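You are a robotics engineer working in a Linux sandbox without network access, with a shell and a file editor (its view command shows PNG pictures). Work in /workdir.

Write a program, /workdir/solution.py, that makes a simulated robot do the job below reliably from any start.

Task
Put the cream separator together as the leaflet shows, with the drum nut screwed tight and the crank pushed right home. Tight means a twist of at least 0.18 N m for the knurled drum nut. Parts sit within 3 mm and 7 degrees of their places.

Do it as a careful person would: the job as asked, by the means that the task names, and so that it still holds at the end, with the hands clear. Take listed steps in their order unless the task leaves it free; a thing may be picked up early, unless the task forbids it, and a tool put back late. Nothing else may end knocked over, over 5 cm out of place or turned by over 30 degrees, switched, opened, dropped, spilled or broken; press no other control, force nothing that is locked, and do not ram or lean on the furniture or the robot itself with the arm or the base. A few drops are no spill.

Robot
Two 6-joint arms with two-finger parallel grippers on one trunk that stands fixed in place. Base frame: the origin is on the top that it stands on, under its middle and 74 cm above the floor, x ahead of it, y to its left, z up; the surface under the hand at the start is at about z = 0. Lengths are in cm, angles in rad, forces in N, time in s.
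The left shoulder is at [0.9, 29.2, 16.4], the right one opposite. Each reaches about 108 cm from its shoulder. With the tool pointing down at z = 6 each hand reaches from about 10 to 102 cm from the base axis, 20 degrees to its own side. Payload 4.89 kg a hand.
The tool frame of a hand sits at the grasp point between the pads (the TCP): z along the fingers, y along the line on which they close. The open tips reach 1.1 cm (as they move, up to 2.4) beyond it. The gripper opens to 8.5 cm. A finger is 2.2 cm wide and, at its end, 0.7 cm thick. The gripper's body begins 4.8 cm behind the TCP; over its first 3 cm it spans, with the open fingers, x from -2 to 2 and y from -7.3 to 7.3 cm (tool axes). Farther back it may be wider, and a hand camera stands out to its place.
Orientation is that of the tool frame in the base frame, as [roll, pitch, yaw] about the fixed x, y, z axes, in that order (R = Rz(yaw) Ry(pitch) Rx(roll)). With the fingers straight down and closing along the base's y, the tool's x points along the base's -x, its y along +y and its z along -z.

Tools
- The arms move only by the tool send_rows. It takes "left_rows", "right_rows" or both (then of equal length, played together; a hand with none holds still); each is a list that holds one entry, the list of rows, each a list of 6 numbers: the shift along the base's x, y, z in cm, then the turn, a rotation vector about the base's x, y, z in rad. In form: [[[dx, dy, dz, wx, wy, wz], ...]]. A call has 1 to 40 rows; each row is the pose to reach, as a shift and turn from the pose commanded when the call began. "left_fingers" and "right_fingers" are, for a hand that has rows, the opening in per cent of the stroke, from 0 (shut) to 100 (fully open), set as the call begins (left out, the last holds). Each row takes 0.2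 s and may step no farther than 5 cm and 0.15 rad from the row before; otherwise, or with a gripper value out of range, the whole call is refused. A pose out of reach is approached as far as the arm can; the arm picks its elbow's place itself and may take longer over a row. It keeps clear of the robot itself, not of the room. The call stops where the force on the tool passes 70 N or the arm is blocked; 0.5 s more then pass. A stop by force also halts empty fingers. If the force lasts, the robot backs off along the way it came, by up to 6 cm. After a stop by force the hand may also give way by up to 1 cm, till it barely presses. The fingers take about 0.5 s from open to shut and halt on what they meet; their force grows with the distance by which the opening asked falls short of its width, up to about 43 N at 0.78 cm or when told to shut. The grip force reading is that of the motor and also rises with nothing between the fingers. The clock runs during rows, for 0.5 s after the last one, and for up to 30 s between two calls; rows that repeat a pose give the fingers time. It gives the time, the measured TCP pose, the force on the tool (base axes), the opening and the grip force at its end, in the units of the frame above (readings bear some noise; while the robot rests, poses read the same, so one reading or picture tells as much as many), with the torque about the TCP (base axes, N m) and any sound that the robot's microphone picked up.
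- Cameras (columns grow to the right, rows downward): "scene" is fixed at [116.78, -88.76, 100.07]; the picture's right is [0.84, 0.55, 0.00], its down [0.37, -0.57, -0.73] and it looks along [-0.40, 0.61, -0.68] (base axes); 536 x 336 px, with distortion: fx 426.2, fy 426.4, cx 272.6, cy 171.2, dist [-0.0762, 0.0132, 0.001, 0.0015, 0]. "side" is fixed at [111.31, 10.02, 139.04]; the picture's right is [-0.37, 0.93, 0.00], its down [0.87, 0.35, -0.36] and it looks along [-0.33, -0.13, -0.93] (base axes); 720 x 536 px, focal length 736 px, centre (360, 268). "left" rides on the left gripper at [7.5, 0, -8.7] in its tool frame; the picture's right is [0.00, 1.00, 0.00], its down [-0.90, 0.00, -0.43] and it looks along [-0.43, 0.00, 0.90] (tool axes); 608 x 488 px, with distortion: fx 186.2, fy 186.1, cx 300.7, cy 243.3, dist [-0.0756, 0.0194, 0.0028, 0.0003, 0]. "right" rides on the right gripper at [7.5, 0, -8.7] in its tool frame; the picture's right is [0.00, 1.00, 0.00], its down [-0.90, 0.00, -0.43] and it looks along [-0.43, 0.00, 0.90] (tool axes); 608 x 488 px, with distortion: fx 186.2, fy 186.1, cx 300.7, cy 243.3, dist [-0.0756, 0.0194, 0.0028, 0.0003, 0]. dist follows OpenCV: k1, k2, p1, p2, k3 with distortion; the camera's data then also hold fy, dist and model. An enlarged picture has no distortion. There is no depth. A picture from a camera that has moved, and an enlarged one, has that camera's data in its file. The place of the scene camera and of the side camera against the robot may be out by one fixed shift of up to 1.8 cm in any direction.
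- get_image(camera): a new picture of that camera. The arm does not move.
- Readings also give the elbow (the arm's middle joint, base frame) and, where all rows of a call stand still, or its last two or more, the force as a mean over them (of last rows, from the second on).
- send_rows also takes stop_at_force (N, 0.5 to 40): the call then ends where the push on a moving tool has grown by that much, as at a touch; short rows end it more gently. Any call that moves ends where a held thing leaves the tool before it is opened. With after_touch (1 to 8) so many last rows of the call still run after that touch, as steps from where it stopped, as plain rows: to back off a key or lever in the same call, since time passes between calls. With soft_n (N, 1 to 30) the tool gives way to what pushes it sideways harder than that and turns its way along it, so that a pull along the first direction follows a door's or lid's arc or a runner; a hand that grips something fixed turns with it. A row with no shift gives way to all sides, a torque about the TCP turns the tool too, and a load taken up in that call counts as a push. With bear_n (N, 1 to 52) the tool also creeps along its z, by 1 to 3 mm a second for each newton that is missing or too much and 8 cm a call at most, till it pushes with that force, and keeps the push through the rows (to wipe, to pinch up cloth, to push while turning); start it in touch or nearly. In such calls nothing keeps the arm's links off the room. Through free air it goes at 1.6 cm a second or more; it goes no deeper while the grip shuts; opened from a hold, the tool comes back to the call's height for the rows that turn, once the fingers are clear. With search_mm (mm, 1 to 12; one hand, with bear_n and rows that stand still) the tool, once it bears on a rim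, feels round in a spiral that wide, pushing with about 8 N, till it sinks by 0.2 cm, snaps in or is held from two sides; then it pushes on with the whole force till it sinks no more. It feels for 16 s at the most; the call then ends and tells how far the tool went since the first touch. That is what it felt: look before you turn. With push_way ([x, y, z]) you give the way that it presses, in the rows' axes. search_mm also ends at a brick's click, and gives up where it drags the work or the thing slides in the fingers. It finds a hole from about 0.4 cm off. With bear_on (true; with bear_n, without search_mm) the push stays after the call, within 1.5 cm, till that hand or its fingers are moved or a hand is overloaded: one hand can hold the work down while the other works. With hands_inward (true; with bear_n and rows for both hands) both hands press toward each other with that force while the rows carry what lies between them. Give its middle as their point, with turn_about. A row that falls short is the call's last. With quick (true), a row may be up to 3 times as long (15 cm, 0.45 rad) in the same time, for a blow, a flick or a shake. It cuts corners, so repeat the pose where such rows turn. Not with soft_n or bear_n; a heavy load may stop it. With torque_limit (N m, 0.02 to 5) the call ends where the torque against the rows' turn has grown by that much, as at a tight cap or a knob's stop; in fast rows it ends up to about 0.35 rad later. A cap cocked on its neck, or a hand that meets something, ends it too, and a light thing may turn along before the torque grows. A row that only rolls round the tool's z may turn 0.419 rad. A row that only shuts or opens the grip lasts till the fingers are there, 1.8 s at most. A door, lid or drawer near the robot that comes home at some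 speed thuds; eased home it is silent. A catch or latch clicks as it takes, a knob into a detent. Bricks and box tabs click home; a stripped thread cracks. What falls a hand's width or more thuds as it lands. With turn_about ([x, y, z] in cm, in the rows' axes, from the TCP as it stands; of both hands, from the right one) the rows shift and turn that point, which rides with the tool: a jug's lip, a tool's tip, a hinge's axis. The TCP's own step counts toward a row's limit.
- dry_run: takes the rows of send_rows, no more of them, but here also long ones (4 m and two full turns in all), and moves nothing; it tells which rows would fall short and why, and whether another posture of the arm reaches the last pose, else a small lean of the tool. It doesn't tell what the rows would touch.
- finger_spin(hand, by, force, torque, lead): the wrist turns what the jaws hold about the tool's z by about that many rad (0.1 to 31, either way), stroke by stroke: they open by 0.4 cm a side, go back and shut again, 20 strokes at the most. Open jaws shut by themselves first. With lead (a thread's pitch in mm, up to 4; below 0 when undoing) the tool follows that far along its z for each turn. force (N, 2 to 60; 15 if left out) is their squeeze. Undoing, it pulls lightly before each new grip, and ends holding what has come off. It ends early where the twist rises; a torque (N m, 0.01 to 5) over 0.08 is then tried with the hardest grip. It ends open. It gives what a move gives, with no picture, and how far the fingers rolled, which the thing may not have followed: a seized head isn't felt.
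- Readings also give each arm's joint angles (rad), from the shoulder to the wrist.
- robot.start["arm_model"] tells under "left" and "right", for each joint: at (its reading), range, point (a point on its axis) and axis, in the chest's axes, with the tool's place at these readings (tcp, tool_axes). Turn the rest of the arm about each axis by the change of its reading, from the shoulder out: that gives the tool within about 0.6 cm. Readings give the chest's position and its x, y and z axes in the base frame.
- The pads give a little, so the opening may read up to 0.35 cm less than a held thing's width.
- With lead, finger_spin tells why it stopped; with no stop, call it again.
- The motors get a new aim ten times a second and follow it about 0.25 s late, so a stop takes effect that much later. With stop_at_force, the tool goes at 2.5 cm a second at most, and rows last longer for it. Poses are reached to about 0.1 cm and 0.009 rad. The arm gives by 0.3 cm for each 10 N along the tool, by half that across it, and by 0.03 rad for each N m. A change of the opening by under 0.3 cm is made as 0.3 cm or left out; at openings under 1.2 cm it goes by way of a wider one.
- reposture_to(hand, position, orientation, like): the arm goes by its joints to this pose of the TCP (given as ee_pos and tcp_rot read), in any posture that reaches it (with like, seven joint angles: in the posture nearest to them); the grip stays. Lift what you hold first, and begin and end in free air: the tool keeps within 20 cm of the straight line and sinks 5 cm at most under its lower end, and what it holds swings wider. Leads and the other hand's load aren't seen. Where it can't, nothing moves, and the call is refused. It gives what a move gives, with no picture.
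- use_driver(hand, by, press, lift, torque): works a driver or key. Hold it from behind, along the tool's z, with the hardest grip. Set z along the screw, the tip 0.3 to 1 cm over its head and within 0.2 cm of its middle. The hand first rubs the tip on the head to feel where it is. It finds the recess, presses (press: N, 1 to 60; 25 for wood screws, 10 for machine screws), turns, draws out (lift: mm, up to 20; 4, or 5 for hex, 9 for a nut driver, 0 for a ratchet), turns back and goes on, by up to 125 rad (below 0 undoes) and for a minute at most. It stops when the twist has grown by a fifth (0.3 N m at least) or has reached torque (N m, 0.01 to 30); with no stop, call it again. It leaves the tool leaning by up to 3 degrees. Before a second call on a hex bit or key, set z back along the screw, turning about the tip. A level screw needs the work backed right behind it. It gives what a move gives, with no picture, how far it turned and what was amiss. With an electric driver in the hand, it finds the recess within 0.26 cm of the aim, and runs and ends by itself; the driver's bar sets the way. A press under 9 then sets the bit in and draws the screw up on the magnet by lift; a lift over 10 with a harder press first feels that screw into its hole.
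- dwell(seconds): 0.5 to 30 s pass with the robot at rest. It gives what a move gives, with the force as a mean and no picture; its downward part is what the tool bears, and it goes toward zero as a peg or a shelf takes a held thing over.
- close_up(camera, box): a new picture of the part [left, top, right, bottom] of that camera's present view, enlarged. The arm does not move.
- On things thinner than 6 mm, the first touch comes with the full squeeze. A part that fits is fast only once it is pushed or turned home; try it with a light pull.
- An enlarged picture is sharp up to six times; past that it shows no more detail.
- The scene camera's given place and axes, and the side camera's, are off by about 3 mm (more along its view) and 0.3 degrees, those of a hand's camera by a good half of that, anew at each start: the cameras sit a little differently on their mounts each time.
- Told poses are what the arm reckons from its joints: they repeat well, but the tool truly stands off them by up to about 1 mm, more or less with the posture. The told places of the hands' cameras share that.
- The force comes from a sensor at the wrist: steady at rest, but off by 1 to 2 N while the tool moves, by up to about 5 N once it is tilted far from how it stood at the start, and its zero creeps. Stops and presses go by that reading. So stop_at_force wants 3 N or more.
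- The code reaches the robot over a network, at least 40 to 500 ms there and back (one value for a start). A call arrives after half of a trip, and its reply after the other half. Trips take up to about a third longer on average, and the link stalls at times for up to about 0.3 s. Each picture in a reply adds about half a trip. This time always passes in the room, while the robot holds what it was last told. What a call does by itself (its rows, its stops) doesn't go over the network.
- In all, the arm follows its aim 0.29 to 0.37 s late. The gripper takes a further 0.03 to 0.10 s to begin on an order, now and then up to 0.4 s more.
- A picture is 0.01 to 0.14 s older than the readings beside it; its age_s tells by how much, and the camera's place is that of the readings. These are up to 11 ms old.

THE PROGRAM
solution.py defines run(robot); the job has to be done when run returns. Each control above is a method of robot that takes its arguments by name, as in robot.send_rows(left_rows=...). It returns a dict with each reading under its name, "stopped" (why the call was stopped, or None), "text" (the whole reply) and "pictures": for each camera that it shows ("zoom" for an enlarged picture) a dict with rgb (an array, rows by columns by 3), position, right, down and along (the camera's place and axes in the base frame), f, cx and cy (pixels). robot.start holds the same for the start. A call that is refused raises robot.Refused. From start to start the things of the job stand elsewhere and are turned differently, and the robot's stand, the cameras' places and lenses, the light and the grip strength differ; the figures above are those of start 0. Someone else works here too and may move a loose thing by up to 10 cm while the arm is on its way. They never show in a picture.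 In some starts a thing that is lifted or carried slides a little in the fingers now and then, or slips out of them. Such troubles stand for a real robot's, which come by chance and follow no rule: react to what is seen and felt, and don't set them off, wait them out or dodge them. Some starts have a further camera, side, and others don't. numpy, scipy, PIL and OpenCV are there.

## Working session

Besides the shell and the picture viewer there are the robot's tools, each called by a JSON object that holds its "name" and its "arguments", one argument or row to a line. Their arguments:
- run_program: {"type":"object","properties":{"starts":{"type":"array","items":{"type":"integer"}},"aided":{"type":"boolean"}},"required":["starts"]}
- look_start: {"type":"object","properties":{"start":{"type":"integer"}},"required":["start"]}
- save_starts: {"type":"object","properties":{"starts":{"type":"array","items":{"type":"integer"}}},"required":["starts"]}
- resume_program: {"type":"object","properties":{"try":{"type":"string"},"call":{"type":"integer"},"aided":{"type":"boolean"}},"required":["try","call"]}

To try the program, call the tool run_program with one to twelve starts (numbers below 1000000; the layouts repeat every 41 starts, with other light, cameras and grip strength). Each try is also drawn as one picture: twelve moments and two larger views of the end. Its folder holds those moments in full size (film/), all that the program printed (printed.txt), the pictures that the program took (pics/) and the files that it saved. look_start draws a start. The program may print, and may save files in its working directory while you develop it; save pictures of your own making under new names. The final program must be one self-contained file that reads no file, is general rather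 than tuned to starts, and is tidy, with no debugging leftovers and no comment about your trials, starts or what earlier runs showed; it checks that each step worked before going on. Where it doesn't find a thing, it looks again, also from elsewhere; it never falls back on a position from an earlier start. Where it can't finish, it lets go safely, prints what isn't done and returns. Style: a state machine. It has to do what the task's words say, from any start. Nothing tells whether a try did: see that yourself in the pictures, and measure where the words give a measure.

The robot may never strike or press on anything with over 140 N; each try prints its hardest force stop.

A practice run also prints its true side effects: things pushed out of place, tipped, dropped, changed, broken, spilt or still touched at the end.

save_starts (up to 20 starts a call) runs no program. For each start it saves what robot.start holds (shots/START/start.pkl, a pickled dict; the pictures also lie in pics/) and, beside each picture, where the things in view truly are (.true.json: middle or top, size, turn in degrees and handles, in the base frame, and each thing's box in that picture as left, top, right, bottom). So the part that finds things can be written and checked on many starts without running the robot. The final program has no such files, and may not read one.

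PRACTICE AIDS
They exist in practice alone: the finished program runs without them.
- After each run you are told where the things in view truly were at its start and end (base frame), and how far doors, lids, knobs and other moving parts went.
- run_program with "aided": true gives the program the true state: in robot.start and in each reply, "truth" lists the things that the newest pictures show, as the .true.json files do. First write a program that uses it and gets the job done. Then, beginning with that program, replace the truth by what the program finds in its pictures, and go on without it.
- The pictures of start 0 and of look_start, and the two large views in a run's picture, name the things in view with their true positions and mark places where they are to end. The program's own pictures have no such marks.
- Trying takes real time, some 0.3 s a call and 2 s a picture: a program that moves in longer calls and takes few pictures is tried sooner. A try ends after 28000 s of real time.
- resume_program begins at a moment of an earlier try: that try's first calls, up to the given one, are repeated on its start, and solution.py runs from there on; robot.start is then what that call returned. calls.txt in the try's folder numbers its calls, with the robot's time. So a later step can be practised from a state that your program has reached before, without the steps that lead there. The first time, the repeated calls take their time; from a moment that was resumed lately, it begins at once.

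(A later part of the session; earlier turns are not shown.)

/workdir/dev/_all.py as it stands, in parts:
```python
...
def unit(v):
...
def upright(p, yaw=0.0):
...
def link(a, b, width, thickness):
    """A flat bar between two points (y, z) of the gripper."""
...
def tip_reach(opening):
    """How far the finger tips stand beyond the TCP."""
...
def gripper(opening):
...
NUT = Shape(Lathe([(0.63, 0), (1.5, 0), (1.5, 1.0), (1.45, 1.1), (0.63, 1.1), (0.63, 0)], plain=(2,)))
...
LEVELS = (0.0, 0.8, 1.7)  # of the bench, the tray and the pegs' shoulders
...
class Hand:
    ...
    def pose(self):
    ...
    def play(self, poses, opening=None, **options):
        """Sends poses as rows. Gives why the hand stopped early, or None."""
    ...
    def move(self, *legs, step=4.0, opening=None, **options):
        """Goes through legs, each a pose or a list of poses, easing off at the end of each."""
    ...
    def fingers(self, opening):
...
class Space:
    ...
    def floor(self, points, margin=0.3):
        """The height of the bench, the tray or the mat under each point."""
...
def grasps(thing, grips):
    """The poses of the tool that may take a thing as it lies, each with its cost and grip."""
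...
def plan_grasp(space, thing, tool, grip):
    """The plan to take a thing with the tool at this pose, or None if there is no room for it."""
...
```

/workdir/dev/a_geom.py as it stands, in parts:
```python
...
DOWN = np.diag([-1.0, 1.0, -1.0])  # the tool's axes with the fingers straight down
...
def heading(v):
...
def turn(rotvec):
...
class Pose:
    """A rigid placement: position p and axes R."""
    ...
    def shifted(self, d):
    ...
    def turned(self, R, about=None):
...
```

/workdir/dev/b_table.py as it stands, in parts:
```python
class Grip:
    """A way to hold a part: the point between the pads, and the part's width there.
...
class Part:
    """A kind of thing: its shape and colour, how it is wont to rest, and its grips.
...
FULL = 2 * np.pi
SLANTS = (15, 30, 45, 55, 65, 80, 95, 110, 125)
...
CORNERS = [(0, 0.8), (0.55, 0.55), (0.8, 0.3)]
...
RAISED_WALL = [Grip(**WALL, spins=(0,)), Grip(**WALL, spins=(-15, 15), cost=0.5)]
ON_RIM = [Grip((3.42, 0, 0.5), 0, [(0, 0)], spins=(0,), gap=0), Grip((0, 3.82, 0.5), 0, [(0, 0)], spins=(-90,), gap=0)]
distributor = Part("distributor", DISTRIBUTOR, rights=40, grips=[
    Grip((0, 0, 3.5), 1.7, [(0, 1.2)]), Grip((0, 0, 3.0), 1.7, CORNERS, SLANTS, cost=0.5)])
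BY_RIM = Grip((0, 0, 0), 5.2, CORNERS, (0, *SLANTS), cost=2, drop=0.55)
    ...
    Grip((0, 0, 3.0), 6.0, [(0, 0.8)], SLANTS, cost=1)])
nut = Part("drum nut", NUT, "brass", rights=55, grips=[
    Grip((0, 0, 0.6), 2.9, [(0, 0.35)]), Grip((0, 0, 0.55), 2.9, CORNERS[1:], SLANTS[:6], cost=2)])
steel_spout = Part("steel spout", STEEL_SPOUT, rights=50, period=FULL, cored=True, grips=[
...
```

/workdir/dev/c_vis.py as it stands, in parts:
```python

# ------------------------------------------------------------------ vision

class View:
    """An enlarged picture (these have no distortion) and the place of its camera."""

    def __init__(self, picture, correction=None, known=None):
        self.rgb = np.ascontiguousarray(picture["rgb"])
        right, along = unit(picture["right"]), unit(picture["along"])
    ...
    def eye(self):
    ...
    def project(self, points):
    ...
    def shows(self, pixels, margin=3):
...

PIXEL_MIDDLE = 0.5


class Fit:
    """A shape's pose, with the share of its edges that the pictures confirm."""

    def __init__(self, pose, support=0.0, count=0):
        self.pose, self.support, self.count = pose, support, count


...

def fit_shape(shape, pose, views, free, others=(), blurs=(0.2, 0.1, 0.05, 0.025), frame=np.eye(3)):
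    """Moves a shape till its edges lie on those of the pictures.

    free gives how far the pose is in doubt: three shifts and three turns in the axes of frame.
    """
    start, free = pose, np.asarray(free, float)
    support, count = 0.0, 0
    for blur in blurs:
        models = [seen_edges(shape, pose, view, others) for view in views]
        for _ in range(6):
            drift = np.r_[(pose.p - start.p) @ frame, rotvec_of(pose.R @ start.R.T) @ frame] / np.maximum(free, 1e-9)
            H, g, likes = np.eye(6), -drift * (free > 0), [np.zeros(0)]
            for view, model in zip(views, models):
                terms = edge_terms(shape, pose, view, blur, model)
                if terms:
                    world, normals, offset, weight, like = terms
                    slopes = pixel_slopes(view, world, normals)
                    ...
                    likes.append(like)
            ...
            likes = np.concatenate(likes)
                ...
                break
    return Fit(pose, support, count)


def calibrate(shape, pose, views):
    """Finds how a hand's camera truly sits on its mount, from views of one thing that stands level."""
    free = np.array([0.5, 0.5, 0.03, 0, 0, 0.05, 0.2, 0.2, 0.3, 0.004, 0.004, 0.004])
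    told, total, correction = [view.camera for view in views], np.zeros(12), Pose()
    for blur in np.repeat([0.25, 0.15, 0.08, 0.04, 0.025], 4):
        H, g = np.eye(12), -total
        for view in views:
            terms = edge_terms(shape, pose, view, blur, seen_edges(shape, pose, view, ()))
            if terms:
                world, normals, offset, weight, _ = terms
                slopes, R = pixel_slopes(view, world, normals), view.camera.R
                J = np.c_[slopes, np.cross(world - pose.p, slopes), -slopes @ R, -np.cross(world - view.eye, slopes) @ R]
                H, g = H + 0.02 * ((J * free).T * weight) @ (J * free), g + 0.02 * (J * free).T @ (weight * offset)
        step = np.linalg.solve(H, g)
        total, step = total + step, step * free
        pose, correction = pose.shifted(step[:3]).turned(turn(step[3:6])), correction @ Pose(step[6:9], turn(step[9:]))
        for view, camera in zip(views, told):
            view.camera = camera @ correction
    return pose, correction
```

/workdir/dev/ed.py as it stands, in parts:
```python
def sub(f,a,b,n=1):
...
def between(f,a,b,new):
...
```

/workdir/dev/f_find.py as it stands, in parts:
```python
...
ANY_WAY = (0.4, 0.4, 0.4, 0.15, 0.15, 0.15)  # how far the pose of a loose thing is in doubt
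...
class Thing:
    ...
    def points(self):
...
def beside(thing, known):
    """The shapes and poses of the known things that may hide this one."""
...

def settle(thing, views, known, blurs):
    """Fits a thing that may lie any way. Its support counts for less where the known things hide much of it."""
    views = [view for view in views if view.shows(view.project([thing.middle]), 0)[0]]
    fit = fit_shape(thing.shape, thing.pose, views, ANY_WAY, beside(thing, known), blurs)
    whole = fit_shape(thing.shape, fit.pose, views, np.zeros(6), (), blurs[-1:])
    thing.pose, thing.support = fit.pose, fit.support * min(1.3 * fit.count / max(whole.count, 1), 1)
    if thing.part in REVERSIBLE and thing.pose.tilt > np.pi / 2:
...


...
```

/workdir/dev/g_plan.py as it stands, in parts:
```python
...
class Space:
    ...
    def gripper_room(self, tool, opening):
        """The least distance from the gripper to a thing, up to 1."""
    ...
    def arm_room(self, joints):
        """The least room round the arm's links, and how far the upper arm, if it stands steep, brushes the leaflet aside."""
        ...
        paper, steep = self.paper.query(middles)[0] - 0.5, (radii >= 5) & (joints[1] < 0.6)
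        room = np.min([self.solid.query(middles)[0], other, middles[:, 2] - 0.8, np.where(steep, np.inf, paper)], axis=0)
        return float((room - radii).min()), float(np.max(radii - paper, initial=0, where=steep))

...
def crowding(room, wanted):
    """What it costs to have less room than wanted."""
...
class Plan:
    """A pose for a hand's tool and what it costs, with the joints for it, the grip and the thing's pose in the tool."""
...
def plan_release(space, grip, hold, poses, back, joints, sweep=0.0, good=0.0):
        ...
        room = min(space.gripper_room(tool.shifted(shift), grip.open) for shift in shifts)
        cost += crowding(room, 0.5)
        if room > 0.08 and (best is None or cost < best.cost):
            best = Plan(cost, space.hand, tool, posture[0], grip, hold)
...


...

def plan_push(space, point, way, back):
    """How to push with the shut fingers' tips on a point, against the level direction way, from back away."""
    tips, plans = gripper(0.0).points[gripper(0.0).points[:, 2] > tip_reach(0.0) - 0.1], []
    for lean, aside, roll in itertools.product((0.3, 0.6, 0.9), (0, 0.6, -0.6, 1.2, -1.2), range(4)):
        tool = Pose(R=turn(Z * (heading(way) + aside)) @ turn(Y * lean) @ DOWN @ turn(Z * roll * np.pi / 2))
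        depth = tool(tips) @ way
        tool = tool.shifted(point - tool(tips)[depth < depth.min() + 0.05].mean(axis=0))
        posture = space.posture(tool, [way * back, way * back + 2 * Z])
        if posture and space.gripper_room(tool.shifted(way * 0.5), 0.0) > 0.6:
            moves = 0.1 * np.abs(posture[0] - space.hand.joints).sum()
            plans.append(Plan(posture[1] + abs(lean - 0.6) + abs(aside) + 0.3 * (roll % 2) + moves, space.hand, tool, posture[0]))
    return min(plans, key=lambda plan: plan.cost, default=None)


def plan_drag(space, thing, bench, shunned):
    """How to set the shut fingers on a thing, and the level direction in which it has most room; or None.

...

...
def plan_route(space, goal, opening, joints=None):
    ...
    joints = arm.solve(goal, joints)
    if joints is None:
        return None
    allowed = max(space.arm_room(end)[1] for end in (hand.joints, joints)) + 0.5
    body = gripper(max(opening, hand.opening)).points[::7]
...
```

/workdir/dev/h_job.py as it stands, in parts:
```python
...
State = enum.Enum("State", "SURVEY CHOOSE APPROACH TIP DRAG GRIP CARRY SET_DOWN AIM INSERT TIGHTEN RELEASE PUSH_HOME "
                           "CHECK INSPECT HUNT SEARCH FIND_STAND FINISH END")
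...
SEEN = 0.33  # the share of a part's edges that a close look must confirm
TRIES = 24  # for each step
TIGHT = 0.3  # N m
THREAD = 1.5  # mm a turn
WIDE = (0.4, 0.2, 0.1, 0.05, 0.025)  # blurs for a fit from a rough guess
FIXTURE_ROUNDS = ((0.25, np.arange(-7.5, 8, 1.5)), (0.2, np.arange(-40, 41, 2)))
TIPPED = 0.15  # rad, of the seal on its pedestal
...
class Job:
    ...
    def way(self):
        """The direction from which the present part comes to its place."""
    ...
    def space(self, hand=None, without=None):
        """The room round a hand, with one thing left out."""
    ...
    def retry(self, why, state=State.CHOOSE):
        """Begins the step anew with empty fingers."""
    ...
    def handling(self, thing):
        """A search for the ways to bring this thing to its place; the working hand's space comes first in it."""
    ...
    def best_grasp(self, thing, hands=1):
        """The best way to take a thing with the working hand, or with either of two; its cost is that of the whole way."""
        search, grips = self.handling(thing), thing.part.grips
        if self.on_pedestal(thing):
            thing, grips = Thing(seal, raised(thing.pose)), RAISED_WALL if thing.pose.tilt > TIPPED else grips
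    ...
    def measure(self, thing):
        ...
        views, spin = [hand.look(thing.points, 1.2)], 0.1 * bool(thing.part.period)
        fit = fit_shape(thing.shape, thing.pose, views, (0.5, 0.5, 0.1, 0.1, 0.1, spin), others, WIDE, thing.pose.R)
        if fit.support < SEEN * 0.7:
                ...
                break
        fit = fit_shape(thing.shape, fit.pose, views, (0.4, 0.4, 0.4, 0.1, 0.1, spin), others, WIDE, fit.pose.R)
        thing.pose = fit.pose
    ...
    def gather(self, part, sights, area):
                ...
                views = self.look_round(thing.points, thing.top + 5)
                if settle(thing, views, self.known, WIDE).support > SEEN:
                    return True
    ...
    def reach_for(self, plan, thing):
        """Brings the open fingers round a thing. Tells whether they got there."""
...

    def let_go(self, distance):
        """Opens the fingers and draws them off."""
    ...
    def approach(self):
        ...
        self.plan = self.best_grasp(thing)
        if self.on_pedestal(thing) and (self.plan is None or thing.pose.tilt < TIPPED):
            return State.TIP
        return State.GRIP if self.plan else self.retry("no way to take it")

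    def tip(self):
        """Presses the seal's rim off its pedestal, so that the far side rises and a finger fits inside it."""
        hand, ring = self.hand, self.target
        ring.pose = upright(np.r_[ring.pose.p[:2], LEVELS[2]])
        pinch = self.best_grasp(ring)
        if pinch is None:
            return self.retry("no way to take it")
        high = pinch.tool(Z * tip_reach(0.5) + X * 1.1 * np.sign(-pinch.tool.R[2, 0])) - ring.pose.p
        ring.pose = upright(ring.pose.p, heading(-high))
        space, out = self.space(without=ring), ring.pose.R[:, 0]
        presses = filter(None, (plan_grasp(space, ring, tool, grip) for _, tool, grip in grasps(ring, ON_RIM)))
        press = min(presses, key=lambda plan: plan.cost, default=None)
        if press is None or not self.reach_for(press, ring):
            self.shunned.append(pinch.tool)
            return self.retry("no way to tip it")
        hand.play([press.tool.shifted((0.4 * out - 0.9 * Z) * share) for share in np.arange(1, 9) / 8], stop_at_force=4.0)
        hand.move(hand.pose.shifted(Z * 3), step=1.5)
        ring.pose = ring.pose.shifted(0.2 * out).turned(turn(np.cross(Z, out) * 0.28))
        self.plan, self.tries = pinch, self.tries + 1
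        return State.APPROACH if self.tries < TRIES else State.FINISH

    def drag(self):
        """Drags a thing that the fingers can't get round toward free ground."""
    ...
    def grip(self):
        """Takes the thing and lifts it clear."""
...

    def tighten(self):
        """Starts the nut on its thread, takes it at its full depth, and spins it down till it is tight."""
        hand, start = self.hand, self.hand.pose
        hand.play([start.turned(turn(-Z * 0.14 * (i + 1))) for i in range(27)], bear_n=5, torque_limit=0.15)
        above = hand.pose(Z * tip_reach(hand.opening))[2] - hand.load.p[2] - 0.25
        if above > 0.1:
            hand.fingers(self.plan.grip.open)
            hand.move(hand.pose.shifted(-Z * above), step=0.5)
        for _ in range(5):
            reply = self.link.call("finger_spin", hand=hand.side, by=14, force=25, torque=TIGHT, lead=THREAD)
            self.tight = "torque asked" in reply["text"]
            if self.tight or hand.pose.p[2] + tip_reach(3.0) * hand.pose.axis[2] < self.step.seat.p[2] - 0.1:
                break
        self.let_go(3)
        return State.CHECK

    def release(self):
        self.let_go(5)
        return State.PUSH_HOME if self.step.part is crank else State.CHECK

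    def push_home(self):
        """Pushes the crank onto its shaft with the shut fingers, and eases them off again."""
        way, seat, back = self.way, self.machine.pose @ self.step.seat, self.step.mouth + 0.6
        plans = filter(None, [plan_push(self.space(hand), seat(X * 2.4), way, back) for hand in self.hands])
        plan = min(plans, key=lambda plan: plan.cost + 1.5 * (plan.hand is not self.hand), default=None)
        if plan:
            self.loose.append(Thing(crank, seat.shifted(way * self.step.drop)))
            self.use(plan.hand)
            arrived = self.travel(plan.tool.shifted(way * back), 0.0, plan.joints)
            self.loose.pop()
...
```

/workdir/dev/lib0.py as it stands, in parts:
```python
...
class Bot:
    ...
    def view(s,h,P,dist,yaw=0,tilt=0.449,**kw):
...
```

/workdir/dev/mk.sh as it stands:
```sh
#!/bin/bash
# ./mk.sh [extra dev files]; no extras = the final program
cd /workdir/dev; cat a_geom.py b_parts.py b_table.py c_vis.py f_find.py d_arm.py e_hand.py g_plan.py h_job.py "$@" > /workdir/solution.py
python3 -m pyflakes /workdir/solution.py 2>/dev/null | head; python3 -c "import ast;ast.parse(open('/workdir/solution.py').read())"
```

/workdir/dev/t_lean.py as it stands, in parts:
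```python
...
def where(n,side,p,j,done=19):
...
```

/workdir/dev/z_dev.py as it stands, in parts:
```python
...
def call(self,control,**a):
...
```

```bash
cd /workdir/dev; cat d_arm.py; cat t_plan.py; cat lg.sh; cat y_skip.py; W=170 ./lg.sh 037_start0 "^CHOOSE float" 60 | cut -c1-170
```

```text
# -------------------------------------------------------------------- arms

class Arm:
    """An arm's kinematics, from the model that the robot gives."""

    JOINTS = [0, 1, 3, 4, 5, 6]

    def __init__(self, start, side):
        model = start["arm_model"][side]
        chest = Pose(start["chest position"], np.transpose(start["chest axes"]))
        self.home = np.array(model["at"])[self.JOINTS]
        self.low, self.high = np.array(model["range"])[self.JOINTS].T
        self.points = chest(np.array(model["point"])[self.JOINTS])
        self.axes = unit(np.array(model["axis"])[self.JOINTS]) @ chest.R.T
        axes = Rotation.from_matrix(np.transpose(model["tool_axes"])).as_matrix()
        self.tool = chest @ Pose(model["tcp"], axes)

    def chain(self, joints):
        """The joints' points and axes, and the tool's pose."""
        R, shift, points, axes = np.eye(3), np.zeros(3), [], []
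        for point, axis, angle in zip(self.points, self.axes, joints - self.home):
            points.append(R @ point + shift)
            axes.append(R @ axis)
            R = R @ turn(axis * angle)
            shift = points[-1] - R @ point
        return np.array(points), np.array(axes), Pose(shift, R) @ self.tool

    def solve(self, goal, seed=None):
        """Joint angles for a pose of the tool, with the elbow up, or None."""
        if seed is None:
            upright_goal = Pose(goal.p - 24 * goal.axis - 24 * Z, swing(goal.axis, -Z) @ goal.R)
            seed = self.home.copy()
            swung = heading(upright_goal.p - self.points[0]) - heading(self.tool.p - self.points[0])
            seed[0] += swung * self.axes[0, 2]
            seed[5] += (upright_goal.yaw - self.tool.yaw - swung) * self.axes[5, 2]
        joints = np.array(seed, float)
        for _ in range(25):
            points, axes, tool = self.chain(joints)
            error = np.r_[(goal.p - tool.p) / 30, cv2.Rodrigues(goal.R @ tool.R.T)[0].ravel()]
            if np.abs(error).max() < 1e-3:
                joints[5] = wrap(joints[5])
                inside = (joints > self.low + 0.06).all() and (joints < self.high - 0.06).all()
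                sound = joints[2] > 0.35 and np.sin(joints[4]) * np.sign(self.home[4]) > 0.3
                return joints if inside and sound else None
            J = np.c_[np.cross(axes, tool.p - points) / 30, axes].T
            step = np.linalg.solve(J.T @ J + 1e-4 * np.eye(6), J.T @ error)
            joints += step / max(1.0, np.abs(step).max() / 0.5)
        return None

    def links(self, joints):
        """Spheres (middles, radii) that cover the arm from its shoulder to the gripper's body."""
        (base, shoulder, elbow, wrist1, wrist2, flange), _, tool = self.chain(joints)
        side = unit(shoulder - base)
        forearm, wrist3 = elbow - 13.1 * side, flange - 10 * tool.axis
        capsules = [(base, shoulder + 2 * side, 6), (shoulder, elbow, 5), (elbow + side, forearm + 2 * side, 5.5),
                    (forearm, wrist1, 4.2), (wrist1 - 2 * side, wrist2, 4.5), (wrist2, wrist3, 4.5),
                    (wrist3 - 2 * tool.axis, flange, 4.4)]
        spheres = np.vstack([np.c_[np.linspace(a, b, n), np.full(n, radius)] for a, b, radius in capsules
                             for n in [int(np.linalg.norm(b - a) / 2.5) + 2]])
        return spheres[:, :3], spheres[:, 3]

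# offline planning test on surveyed layouts
import os; os.environ['OMP_NUM_THREADS']='1'; os.environ['OPENBLAS_NUM_THREADS']='1'
import sys; sys.path.insert(0,'/workdir/dev')
from ut import *
globals().update(G:=lib('a_geom.py','b_parts.py','b_table.py','c_vis.py','f_find.py','d_arm.py','e_hand.py','g_plan.py','h_job.py'))
import pickle,time
from multiprocessing import Pool
class Fake:
    class Refused(Exception): pass
    def __init__(s,n): s.start=pickle.load(open(f'/workdir/shots/{n%41}/start.pkl','rb'))
def put(h,P,j=None):
    j=h.arm.solve(P,j); L=h.link.last=dict(h.link.last)
    L[h.side+'_ee_pos']=P.p; L[h.side+'_tcp_rot']=Rotation.from_matrix(P.R).as_euler('xyz'); L[h.side+'_joint angles']=np.insert(j,2,0)
def make(n,f=None):
    J=Job(Fake(n)); PB={p.name:p for p in PARTS+FIXTURES+[stand]}
    th=[Thing(PB[nm],Pose(p,R),s) for nm,p,R,s in pickle.load(open(f or f'/workdir/surveys/{n}_found.pkl','rb'))]
    J.fixtures=[t for t in th if t.part in FIXTURES]; J.machine=[t for t in th if t.part is stand][0]; J.loose=[t for t in th if t.part in PARTS]
    for t in J.fixtures+[J.machine]: t.pose.p[2]=0
    if not f: J.fixtures+=[Thing(pedestal,t.pose) for t in J.fixtures if t.part is tray]
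    u=np.vstack([t.points[:,:2] for t in th if t.part is not tub]); J.bench=np.array([u.min(0)-[0,4],u.max(0)+[0,4]])
    for h in J.hands: put(h,J.parking(h))
    if not f:
        P={t.part:t for t in J.fixtures}; P[mat].pose.p[0]=P[tray].pose.p[0]+12.5; J.fixtures.append(Thing(tub,P[mat].pose.shifted([-24,23,0])))
        if n in (7,13): P[leaflet].pose.p[1]={7:6.9,13:8.4}[n]
    sp=J.space()
    for t in J.loose:
        lv=min((0,.8,1.7),key=lambda z:abs(z-t.pose.p[2]))
        if t.pose.tilt<.07: t.pose=Pose([*t.pose.p[:2],lv],swing(t.pose.axis,Z)@t.pose.R)
        else: t.pose=t.pose.shifted(-Z*sp.headroom(t.points))
    def travel(goal,opening=None,joints=None):
        legs=plan_route(J.space(),goal,opening or 0.,joints)
        if legs is None: J.log.append('NOROUTE'); 
        put(J.hand,goal,joints); return True
    J.travel=travel; J.log=[]
    return J
def job(n):
    J=make(n); out=[]; T0=time.time()
    for s in STEPS[:int(os.environ.get('K',0))]:
        J.machine.shape=J.machine.shape.joined(s.part.shape,s.seat); J.loose.remove([t for t in J.loose if t.part is s.part][0]); J.done+=1
    while J.done<len(STEPS):
        t0=time.time(); J.log=[]; st=J.choose(); name=J.step.part.name[:7]
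        if st is State.APPROACH:
            h,p,t=J.hand,J.plan,J.target; J.stand_off(p,t,3.5); J.loose.remove(t)
            h.held,h.hold=t,p.hold; put(h,p.tool.shifted(Z*2.5),p.joints); h.link.last[h.side+'_gripper_width']=p.grip.width
            st=J.carry(); q=J.plan
            s='%s:%s%.1f/%.0f'%(name,h.side[0],p.cost,np.degrees(lean_of(p.tool)))+('>%.0f'%np.degrees(lean_of(q.tool)) if st is State.AIM else '>DOWN')
            if st is State.SET_DOWN:
                sp=J.space(); t.pose=h.load; q=J.best_set_down()
                if q:
                    J.travel(q.tool.shifted(Z*2),joints=q.joints); t.pose=q.tool@h.hold; s+='%.0f/t%.0f@%d,%d'%(np.degrees(lean_of(q.tool)),np.degrees(t.pose.tilt),*t.middle[:2])
                    if t.part.period==0: t.pose=Pose([*t.pose.p[:2],J.space().floor(t.pose.p[None])[0]],swing(t.pose.axis,Z)@t.pose.R)
                    else: t.pose=t.pose.shifted(-Z*.15)
                    J.loose.append(t); J.tries+=1
                    if J.tries<4: h.held=None; out.append(s+''.join(J.log)); continue
            h.held=None
        else: s=name+':NONE'
        if time.time()-t0>3: s+='(%.0fs)'%(time.time()-t0)
        if J.log or 'NONE' in s or 'DOWN' in s or '(' in s or (name!='seal' and (p.cost>1.5 or lean_of(p.tool)>.5)) or J.tries: out.append(s+''.join(J.log))
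        J.machine.shape=J.machine.shape.joined(J.step.part.shape,J.step.seat); J.done+=1; J.tries=0
    print(n,'%.0fs'%(time.time()-T0),' '.join(out),flush=True)
if __name__=='__main__':
    ns=[int(a) for a in sys.argv[1:]] or [0,3,7,12,13,20,21,25,28,31,34,38]
    Pool(2).map(job,ns,1)
#!/bin/bash
# lg.sh RUN [from-regex] [n]: compact log
f=/workdir/runs/$1/log.txt
awk -v re="${2:-^SURVEY}" '$0~re{p=1} p' $f | grep -v -E "fingers: 100.0\} .*w8.[45].* T\[[^]]*\] *$|^RELEASE|^GRIP" | sed -E 's/ T\[[^]]*\]//; s/(left|right)_fingers/f/; s/stop_at_force/saf/; s/; the commanded pose is now.*//; s/, /,/g; s/^ +/ /' | cut -c1-${W:-190} | head -${3:-60}

_survey=Job.survey
def survey(self):
    s=_survey(self); self.done=SKIP; return s
Job.survey=survey
CHOOSE float chamber left t=893 c326
 plan left cost 0.20 lean 1 [38.78,24.59,3.95] j [0.1,0.0,2.5,2.5,1.6,-0.6] cpu 0.1
APPROACH float chamber left t=893 c326
 c327  {f: 80.0} -> [38.85,24.51,9.1] w6.75 F[0.0,-0.2,1.1]  
 fit float chamber s0.67 n324 d[0.04,-0.12,0.11] -> [38.78,24.5,0.73] y-9 t0.2  #153
 fit float chamber s0.64 n324 d[0.0,-0.01,-0.03] -> [38.76,24.51,0.77] y-9 t0.0  #154
 plan left cost 0.31 lean 0 [38.76,24.51,4.1] j [0.1,0.0,2.5,2.5,1.6,0.5] cpu 0.3
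 c329  {f: 80.0} -> [38.77,24.59,6.75] w6.75 F[0.4,0.0,0.8]  
 c330  {saf: 4.0} -> [38.74,24.44,4.07] w6.75 F[0.2,-0.1,0.6]  
 c331  {f: 0.0} -> [38.73,24.43,4.08] w5.77 F[0.0,-0.5,0.9]  
CARRY float chamber left t=910 c332
 plan left cost 0.13 lean 0 [50.52,10.2,19.37] j [0.4,0.2,1.8,2.0,1.6,0.6] cpu 0.3
AIM float chamber left t=915 c333
 fit machine s0.50 n585 d[0.01,0.02,0.03] -> [50.57,10.29,-0.02] y-86 t0.0  #155
 onlook 1 [-0.81,-0.28,-0.42] s0.50 n362 cpu0.2
 fit float chamber s0.61 n416 d[0.0,-0.06,0.04] -> [50.58,10.23,18.18] y-22 t0.6  #156
INSERT float chamber left t=915 c336
 c337  {saf: 4.0} -> [50.53,10.21,19.44] w5.77 F[0.3,0.1,1.5] load [50.57,10.25,16.16] y-22 t0.2 
 c338  {bear_n: 8.0} -> [50.54,10.21,19.43] w5.77 F[-0.6,0.8,6.3] load [50.58,10.24,16.15] y-22 t0.1 
 c339  {f: 80.0} -> [50.53,10.21,19.43] w6.83 F[0.4,0.0,1.2] load [50.57,10.25,16.15] y-22 t0.2 
CHECK float chamber left t=927 c340
 onlook 1 [-0.75,-0.38,-0.33] s0.50 n270 cpu0.2
 fit float chamber s0.57 n494 d[-0.0,-0.03,0.05] -> [50.56,10.26,16.13] y-86 t0.2  #157
 fit float chamber s0.57 n494 d[-0.01,-0.03,-0.44] -> [50.56,10.26,16.13] y-86 t0.2  #158
 fit float chamber s0.57 n494 d[-0.01,-0.03,-0.94] -> [50.56,10.26,16.14] y-86 t0.2  #159
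 fit machine s0.26 n1243 d[0.0,0.0,0.0] -> [50.57,10.29,-0.02] y-86 t0.0  #160
 fit machine s0.58 n510 d[0.0,0.0,0.0] -> [50.57,10.29,-0.02] y-86 t0.0  #161
CHOOSE float left t=927 c342
 plan right cost 1.58 lean 1 [47.5,-27.54,4.57] j [0.0,0.1,2.3,2.4,1.6,0.8] cpu 0.7
APPROACH float right t=933 c343
 c344  {f: 21.18} -> [47.51,-27.6,8.83] w1.85 F[0.4,0.2,0.5]  
 fit float s0.54 n270 d[-0.01,-0.11,-0.18] -> [47.45,-27.61,0.8] y0 t0.2 err [-0.04,-0.02,0.0] t0 #162
 fit float s0.54 n270 d[-0.0,-0.0,-0.01] -> [47.45,-27.62,0.79] y0 t0.0 err [-0.04,-0.02,-0.01] t0 #163
 plan right cost 1.05 lean 0 [47.45,-27.62,4.38] j [0.0,0.1,2.3,2.4,1.6,-0.8] cpu 0.5
 c346  {f: 21.18} -> [47.52,-27.62,6.27] w1.85 F[0.3,-0.2,0.3]  
 c347  {saf: 4.0} -> [47.41,-27.63,4.42] w1.85 F[0.3,0.1,0.5]  
 c348  {f: 0.0} -> [47.4,-27.62,4.43] w1.15 F[0.5,-0.2,0.7]  
CARRY float right t=950 c349
 c350  {} -> [50.53,10.27,25.03] w0.00 F[0.5,-0.1,0.2] load [50.56,10.32,21.39] y26 t0.5 stopped in row 23 (right hand): the held thing left the tool
 c351  {f: 0.0} -> [50.54,10.26,25.01] w0.00 F[0.2,-0.1,0.5] load [50.57,10.31,21.38] y26 t0.5 
 c352  {f: 21.18} -> [50.54,10.26,25.02] w1.78 F[0.2,-0.0,0.5] load [50.57,10.31,21.39] y26 t0.5 
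 LOST at [50.6,10.3,22.4] stand [50.6,10.3]
float: it has left the fingers
 plan right cost 1.37 lean 0 [50.52,10.27,20.71] j [0.7,0.5,1.3,1.8,1.6,-0.6] cpu 0.4
INSPECT float right t=960 c353
 onlook 1 [-0.58,-0.6,-0.09] s0.46 n405 cpu0.3
 fit float s0.07 n770 d[0.09,-0.07,-0.15] -> [50.66,10.22,16.93] y-86 t0.8 err [0.97,-0.48,-0.27] t144 #164
 fit float s0.07 n788 d[0.11,-0.07,-0.59] -> [50.68,10.22,16.98] y-86 t0.5 err [0.98,-0.47,-0.22] t144 #165
 fit float s0.07 n796 d[0.11,-0.06,-1.04] -> [50.68,10.24,17.04] y-86 t0.7 err [0.98,-0.46,-0.16] t144 #166
 fit machine s0.34 n1789 d[0.0,0.0,0.0] -> [50.57,10.29,-0.02] y-86 t0.0  #167
 fit machine s0.34 n1756 d[0.0,0.0,0.0] -> [50.57,10.29,-0.02] y-86 t0.0  #168
 fit float s0.07 n739 d[0.1,-0.13,-0.5] -> [50.67,10.16,16.88] y-89 t2.7 err [0.98,-0.5,-0.32] t144 #169
 fit float s0.09 n961 d[0.0,0.0,0.0] -> [50.67,10.16,16.88] y-89 t2.7 err [0.98,-0.5,-0.32] t144 #170
 fit float s0.21 n833 d[-0.88,0.3,0.16] -> [49.69,10.6,18.14] y-92 t31.0 err [0.43,-0.39,0.79] t144 #171
 fit float s0.22 n942 d[0.0,0.0,0.0] -> [49.69,10.6,18.14] y-92 t31.0 err [0.43,-0.39,0.79] t144 #172
 fit float s0.16 n948 d[-0.12,-0.15,0.74] -> [50.45,10.15,19.31] y-88 t12.2 err [0.66,-0.75,2.09] t144 #173
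 fit float s0.16 n957 d[0.0,0.0,0.0] -> [50.45,10.15,19.31] y-88 t12.2 err [0.66,-0.75,2.09] t144 #174
 fit float s0.16 n955 d[-0.14,-0.23,0.21] -> [50.43,10.06,19.38] y-91 t10.3 err [0.6,-0.77,2.17] t144 #175
 fit float s0.16 n959 d[0.0,0.0,0.0] -> [50.43,10.06,19.38] y-91 t10.3 err [0.6,-0.77,2.17] t144 #176
 fit float s0.14 n965 d[-0.06,-0.18,-0.31] -> [50.51,10.11,19.47] y-78 t7.5 err [0.7,-0.66,2.26] t144 #177
```

```bash
cd /workdir/dev; cat ed.py; cat > e_fix1.py <<'EOF'
from ed import *
# 1, 2: support per view, restarts
sub('c_vis.py','''def fit_shape(shape, pose, views, free, others=(), blurs=(0.2, 0.1, 0.05, 0.025), frame=np.eye(3)):
    """Moves a shape till its edges lie on those of the pictures.

    free gives how far the pose is in doubt: three shifts and three turns in the axes of frame.
    """
''','''def align(shape, pose, views, free, others, blurs, frame):
    """Moves a shape till its edges lie on those of the pictures, from the widest blur to the finest."""
''')
sub('c_vis.py','''    return Fit(pose, support, count)


def calibrate''','''    return Fit(pose, support, count)


def fit_shape(shape, pose, views, free, others=(), blurs=WIDE[1:], frame=np.eye(3)):
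    """Fits a shape to pictures. free gives how far its pose is in doubt: three shifts and turns in the axes of frame.

    The cameras' places disagree a little, so each picture is lined up by itself for the support of a fine fit.
    """
    fit = align(shape, pose, views, free, others, blurs, frame)
    if len(views) > 1 and blurs[-1] == WIDE[-1] and np.any(free):
        singles = [align(shape, fit.pose, [view], (0.06, 0.06, 0.06, 0, 0, 0), others, WIDE[-2:], frame) for view in views]
        fit.support = np.average([single.support for single in singles], weights=[single.count + 1e-9 for single in singles])
    return fit


def fit_anew(shape, pose, views, free, others=(), frame=np.eye(3)):
    """The best fit from a pose that may be well off, and from poses strewn round it."""
    best, chance = fit_shape(shape, pose, views, free, others, frame=frame), np.random.default_rng(0)
    for attempt in range(13):
        if best.support > 0.55:
            break
        step = chance.normal(0, np.minimum(1.5 * np.array(free), np.repeat([0.35, 0.15], 3))) * (attempt > 0)
        fit = fit_shape(shape, pose.shifted(frame @ step[:3]).turned(turn(frame @ step[3:])), views, free, others, WIDE, frame)
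        best = fit if fit.support > best.support + 0.03 else best
    return best


def calibrate''')
sub('c_vis.py','''PIXEL_MIDDLE = 0.5


class Fit''','''class Fit''')
sub('c_vis.py','''# ------------------------------------------------------------------ vision

''','''# ------------------------------------------------------------------ vision

PIXEL_MIDDLE = 0.5
WIDE = (0.4, 0.2, 0.1, 0.05, 0.025)  # blurs for a fit from a rough guess


''')
sub('h_job.py','''WIDE = (0.4, 0.2, 0.1, 0.05, 0.025)  # blurs for a fit from a rough guess
''','')
sub('f_find.py','''def settle(thing, views, known, blurs):
    """Fits a thing that may lie any way. Its support counts for less where the known things hide much of it."""
    views = [view for view in views if view.shows(view.project([thing.middle]), 0)[0]]
    fit = fit_shape(thing.shape, thing.pose, views, ANY_WAY, beside(thing, known), blurs)
    whole = fit_shape(thing.shape, fit.pose, views, np.zeros(6), (), blurs[-1:])
''','''def settle(thing, views, known, blurs=None):
    """Fits a thing that may lie any way. Its support counts for less where the known things hide much of it."""
    views = [view for view in views if view.shows(view.project([thing.middle]), 0)[0]]
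    task = thing.shape, thing.pose, views, ANY_WAY, beside(thing, known)
    fit = fit_shape(*task, blurs) if blurs else fit_anew(*task)
    whole = fit_shape(thing.shape, fit.pose, views, np.zeros(6), (), WIDE[-1:])
''')
sub('h_job.py','if settle(thing, views, self.known, WIDE).support > SEEN:','if settle(thing, views, self.known).support > SEEN:')
sub('h_job.py','fit = fit_shape(thing.shape, thing.pose, views, (0.5, 0.5, 0.1, 0.1, 0.1, spin), others, WIDE, thing.pose.R)','fit = fit_anew(thing.shape, thing.pose, views, (0.5, 0.5, 0.1, 0.1, 0.1, spin), others, thing.pose.R)')
sub('h_job.py','fit = fit_shape(thing.shape, fit.pose, views, (0.4, 0.4, 0.4, 0.1, 0.1, spin), others, WIDE, fit.pose.R)','fit = fit_anew(thing.shape, fit.pose, views, (0.4, 0.4, 0.4, 0.1, 0.1, spin), others, fit.pose.R)')
# 3: arm room
sub('g_plan.py','''    if joints is None:
        return None
    allowed =''','''    if joints is None or space.arm_room(joints)[0] < 0.5:
        return None
    allowed =''')
sub('g_plan.py','''        room = np.min([self.solid.query(middles)[0], other, middles[:, 2] - 0.8, np.where(steep, np.inf, paper)], axis=0)
''','''        clear = np.where(steep, np.inf, paper - 2.5 * (radii >= 5))
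        room = np.min([self.solid.query(middles)[0], other, middles[:, 2] - 0.8, clear], axis=0)
''')
sub('g_plan.py','''        cost += crowding(room, 0.5)
        if room''','''        body = gripper(grip.open).points[::5]
        cost += crowding(room, 0.5) + crowding(space.room(tool(body[body[:, 2] < -4.5])), 2)
        if room''')
# 5: crank push
between('g_plan.py','def plan_push','def plan_drag','''def plan_push(space, point, way, back):
    """How to push on a point with the shut fingers' flat side, against the level direction way, from back away."""
    plans = []
    for lean, roll in itertools.product((0, 0.15, 0.3, 0.6), (1, -1)):
        R = turn(Z * heading(way)) @ turn(Y * lean) @ DOWN @ np.diag([roll, roll, 1])
        tool = Pose(point - 0.65 * Z - R @ [1.1 * roll, 0, tip_reach(0.0)], R)
        posture = space.posture(tool, [way * back, way * back + 2 * Z])
        if posture and space.gripper_room(tool.shifted(way * 0.5), 0.0) > 0.5:
            moves = 0.1 * np.abs(posture[0] - space.hand.joints).sum()
            plans.append(Plan(posture[1] + 3 * lean + moves, space.hand, tool, posture[0]))
    return min(plans, key=lambda plan: plan.cost, default=None)


''')
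EOF
python3 e_fix1.py; grep -n "DOWN =" a_geom.py; sed -n '/^def plan_push/,/^def plan_drag/p' g_plan.py | head -20
```

```text
def sub(f,a,b,n=1):
    s=open('/workdir/dev/'+f).read(); assert s.count(a)>=1,(f,a); assert n==0 or s.count(a)==n,(f,a,s.count(a)); open('/workdir/dev/'+f,'w').write(s.replace(a,b))
def between(f,a,b,new):
    s=open('/workdir/dev/'+f).read(); i=s.index(a); j=s.index(b,i+1); open('/workdir/dev/'+f,'w').write(s[:i]+new+s[j:])
19:DOWN = np.diag([-1.0, 1.0, -1.0])  # the tool's axes with the fingers straight down
def plan_push(space, point, way, back):
    """How to push on a point with the shut fingers' flat side, against the level direction way, from back away."""
    plans = []
    for lean, roll in itertools.product((0, 0.15, 0.3, 0.6), (1, -1)):
        R = turn(Z * heading(way)) @ turn(Y * lean) @ DOWN @ np.diag([roll, roll, 1])
        tool = Pose(point - 0.65 * Z - R @ [1.1 * roll, 0, tip_reach(0.0)], R)
        posture = space.posture(tool, [way * back, way * back + 2 * Z])
        if posture and space.gripper_room(tool.shifted(way * 0.5), 0.0) > 0.5:
            moves = 0.1 * np.abs(posture[0] - space.hand.joints).sum()
            plans.append(Plan(posture[1] + 3 * lean + moves, space.hand, tool, posture[0]))
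    return min(plans, key=lambda plan: plan.cost, default=None)


def plan_drag(space, thing, bench, shunned):
```

```bash
cd /workdir/dev; cat > e_fix2.py <<'EOF'
from ed import *
# 4: seal
sub('b_table.py','''ON_RIM = [Grip((3.42, 0, 0.5), 0, [(0, 0)], spins=(0,), gap=0), Grip((0, 3.82, 0.5), 0, [(0, 0)], spins=(-90,), gap=0)]
''','''ON_RIM = [Grip((3.42, 0, 0.5), 0, [(0, 0)], spins=(0,), gap=0), Grip((0, 3.82, 0.5), 0, [(0, 0)], spins=(-90,), gap=0)]
BEHIND_RIM = [Grip((-4.05, 0, 0), 0, [(0, 0)], spins=(0,), gap=0), Grip((0, -4.45, 0), 0, [(0, 0)], spins=(-90,), gap=0)]
''')
between('h_job.py','    def tip(self):','    def drag(self):','''    def tip(self):
        """Nudges the seal's rim off its pedestal and presses it down, so that the far side rises and a finger fits inside."""
        hand, ring = self.hand, self.target
        ring.pose = upright(np.r_[ring.pose.p[:2], LEVELS[2]])
        pinch = self.best_grasp(ring)
        if pinch is None:
            return self.retry("no way to take it")
        high = pinch.tool(Z * tip_reach(0.5) + X * 1.1 * np.sign(-pinch.tool.R[2, 0])) - ring.pose.p
        ring.pose = upright(ring.pose.p, heading(-high))
        out = ring.pose.R[:, 0]
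        nudged = self.poke(ring, BEHIND_RIM, 1.2 * out)
        ring.pose = ring.pose.shifted(out * max(nudged @ out - 0.3, 0))
        if not self.poke(ring, ON_RIM, 0.2 * out - 0.9 * Z).any():
            self.shunned.append(pinch.tool)
            return self.retry("no way to tip it")
        ring.pose = ring.pose.turned(turn(np.cross(Z, out) * 0.28))
        self.plan, self.tries = pinch, self.tries + 1
        return State.APPROACH if self.tries < TRIES else State.FINISH

''')
sub('h_job.py','''    def let_go(self, distance):''','''    def poke(self, thing, grips, stroke):
        """Sets the shut fingers by a thing, as one of grips tells, and makes a gentle stroke. Gives how far they got."""
        hand, space = self.hand, self.space(without=thing)
        plans = filter(None, (plan_grasp(space, thing, tool, grip) for _, tool, grip in grasps(thing, grips)))
        plan = min(plans, key=lambda plan: plan.cost, default=None)
        if plan is None or not self.reach_for(plan, thing):
            return np.zeros(3)
        hand.play([plan.tool.shifted(stroke * share) for share in np.arange(1, 13) / 12], stop_at_force=4.0)
        reached = hand.pose.p - plan.tool.p
        hand.move(hand.pose.shifted(0.3 * (Z - unit(stroke) * [1, 1, 0])), hand.pose.shifted(Z * 3), step=1.5)
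        return reached

    def let_go(self, distance):''')
sub('h_job.py','''thing.pose.tilt < TIPPED):
            return State.TIP''','''thing.pose.tilt < TIPPED):
            self.shunned += [plan.tool] * bool(self.tries)
            return State.TIP''')
# 6: nut
between('h_job.py','    def tighten(self):','    def release(self):','''    def tighten(self):
        """Starts the nut on its thread, takes it at its full depth, and spins it down till it is tight.

        A nut that lies the wrong way up slides down its thread and never gets tight.
        """
        hand, start, thing = self.hand, self.hand.pose, self.hand.held
        hand.play([start.turned(turn(-Z * 0.14 * (i + 1))) for i in range(27)], bear_n=5, torque_limit=0.15)
        thing.pose = hand.load
        high = max(thing.pose.p[2] - self.machine.pose(self.step.seat.p)[2], 0)
        above = hand.pose(Z * tip_reach(hand.opening))[2] - thing.pose.p[2] - 0.25
        if above > 0.1:
            hand.fingers(self.plan.grip.open)
            hand.move(hand.pose.shifted(-Z * above), step=0.5)
        for _ in range(int(high * 10 / THREAD * FULL / 14 + 1.8)):
            reply = self.link.call("finger_spin", hand=hand.side, by=14, force=25, torque=TIGHT, lead=THREAD)
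            self.tight = "torque asked" in reply["text"]
            if self.tight:
                break
        self.let_go(3)
        if self.tight:
            return State.CHECK
        self.tries += 5
        if high > 0.25:
            return self.retry("it doesn't get tight", State.INSPECT)
        thing.pose = thing.pose.turned(turn(X * np.pi), thing.middle)
        self.loose.append(thing)
        return self.retry("it lies the wrong way up")

''')
sub('b_table.py','''nut = Part("drum nut", NUT, "brass", rights=55, grips=[
    Grip((0, 0, 0.6), 2.9, [(0, 0.35)]), Grip((0, 0, 0.55), 2.9, CORNERS[1:], SLANTS[:6], cost=2)])''','''nut = Part("drum nut", NUT, "brass", rights=62, grips=[
    Grip((0, 0, 0.6), 2.9, [(0, 0.35)]), Grip((0, 0, 0.55), 2.9, CORNERS[1:], SLANTS, cost=2)])''')
# 7: raise
sub('h_job.py','''        search, grips = self.handling(thing), thing.part.grips
''','''        outline = thing.pose(thing.shape.hull)
        sunk = (self.space().floor(outline, -0.2) - outline[:, 2]).max()
        thing.pose = thing.pose.shifted(Z * sunk * (0 < sunk < 0.45))
        search, grips = self.handling(thing), thing.part.grips
''')
EOF
python3 e_fix2.py; ./mk.sh z_dev.py; time python3 t_plan.py
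```

```text
0 27s seal:r4.5/45>45(4s) cone di:r2.0/0>0 cone di:r1.6/0>0 float:r1.8/0>0 crank:r5.3/24>65(3s)
3 45s seal:r3.9/45>45(4s) distrib:r1.8/30>30(3s) cone di:r1.9/0>0(7s) cone di:r1.7/0>0 float:r1.8/0>0 crank:r12.6/3>DOWN0/t90@36,-13 crank:l4.5/35>55(4s)
7 75s seal:r3.9/45>45(4s) cone di:r2.0/0>0(5s) cone di:r1.7/0>0 cone di:r1.5/24>0 float:r1.7/0>0 stopper:r4.8/47>45(5s) crank:r19.8/1>DOWN0/t90@46,-8 crank:r12.0/45>DOWN48/t73@46,-8 crank:l2.6/13>60
12 83s seal:r3.8/45>45(4s) cone di:r2.0/0>0 cone di:r1.7/0>0 steel s:l1.5/0>0 float:r1.6/0>0 tank:l2.5/15>15(4s) stopper:r5.2/58>30(6s) crank:r20.7/2>DOWN0/t90@34,-11 crank:r11.8/45>DOWN48/t73@55,32 crank:l2.8/33>40
13 86s seal:r4.3/45>45(6s) cone di:r2.0/0>0 cone di:r1.7/0>0 steel s:l3.7/0>0 float:r1.6/0>0 tank:l2.7/15>15(6s) crank:r20.3/1>DOWN0/t90@35,-9 crank:r12.6/45>DOWN48/t73@43,-30 crank:r3.0/53>20(3s)
20 120s drum bo:l21.6/3>DOWN3/t107@34,-32 drum bo:l0.4/0>0 seal:r4.3/45>45(4s) cone di:r2.0/17>0(7s) cone di:r1.7/0>0 float:r1.6/0>0 stopper:r4.1/29>55(7s) crank:r21.2/15>DOWN15/t90@44,-12 crank:r13.8/45>DOWN48/t73@44,-12 crank:l2.7/13>60
21 121s drum bo:r21.0/18>DOWN18/t107@34,-46 drum bo:r0.6/0>0 seal:r4.0/45>45(4s) cone di:r2.0/0>0(16s) cone di:r1.7/0>0(8s) cone di:r1.8/12>0(7s) cone di:r1.1/15>0(6s) cone di:r2.0/0>0(4s) cone di:r2.4/13>0 cone di:r2.6/0>0 float:r1.7/0>0 crank:r19.5/1>DOWN0/t90@45,-24 crank:r12.2/30>DOWN61/t73@45,-24 crank:r2.5/43>30
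25 104s seal:r4.5/45>45(5s) cone di:r1.9/0>0(7s) cone di:r1.7/0>0 float:r1.5/0>0 tank:l2.5/15>15(5s) stopper:r12.3/10>DOWN5/t90@43,-28 stopper:r2.4/45>45(4s) crank:r20.1/0>DOWN0/t90@36,-9 crank:r12.7/30>DOWN61/t73@36,-9 crank:l4.0/53>20
28 52s drum bo:r11.1/16>DOWN55/t0@23,-36 drum bo:r1.8/0>0 seal:r4.0/45>45(4s) cone di:r1.9/0>0 cone di:r1.7/0>0 float:r1.8/0>0 tank:l2.2/0>0(3s) stopper:r4.1/21>65(7s) crank:r12.2/1>DOWN0/t90@34,-15 crank:l4.9/35>55(4s)
34 39s seal:r3.8/45>45(4s) cone di:r1.9/0>0 cone di:r1.7/0>0 float:r1.7/0>0 stopper:r12.8/4>DOWN5/t90@52,-31 stopper:r2.2/35>55(4s) crank:r4.0/35>55
31 110s drum bo:r8.3/5>DOWN45/t0@34,-28 drum bo:r0.5/0>0 seal:r3.9/45>45(4s) cone di:r2.0/0>0(4s) cone di:r1.7/0>0 cone di:l1.9/12>0 cone di:r1.9/12>0 stopper:r14.2/23>DOWN20/t90@52,-26 stopper:r2.3/45>45 crank:r26.2/1>DOWN0/t90@45,-4 crank:r18.8/45>DOWN48/t73@45,-4 crank:r11.5/34>DOWN60/t90@45,-4 crank:r3.6/35>55
38 76s seal:r3.9/45>45(4s) cone di:r2.0/15>0(10s) cone di:r1.7/0>0(3s) cone di:l1.9/0>0 cone di:r1.9/0>0 float:r1.8/0>0 stopper:r3.1/34>55(5s) crank:r20.4/1>DOWN0/t90@46,-13 crank:r12.5/45>DOWN48/t73@46,-13 crank:l2.7/13>60
real	7m58.502s
user	14m47.044s
sys	0m0.815s
```

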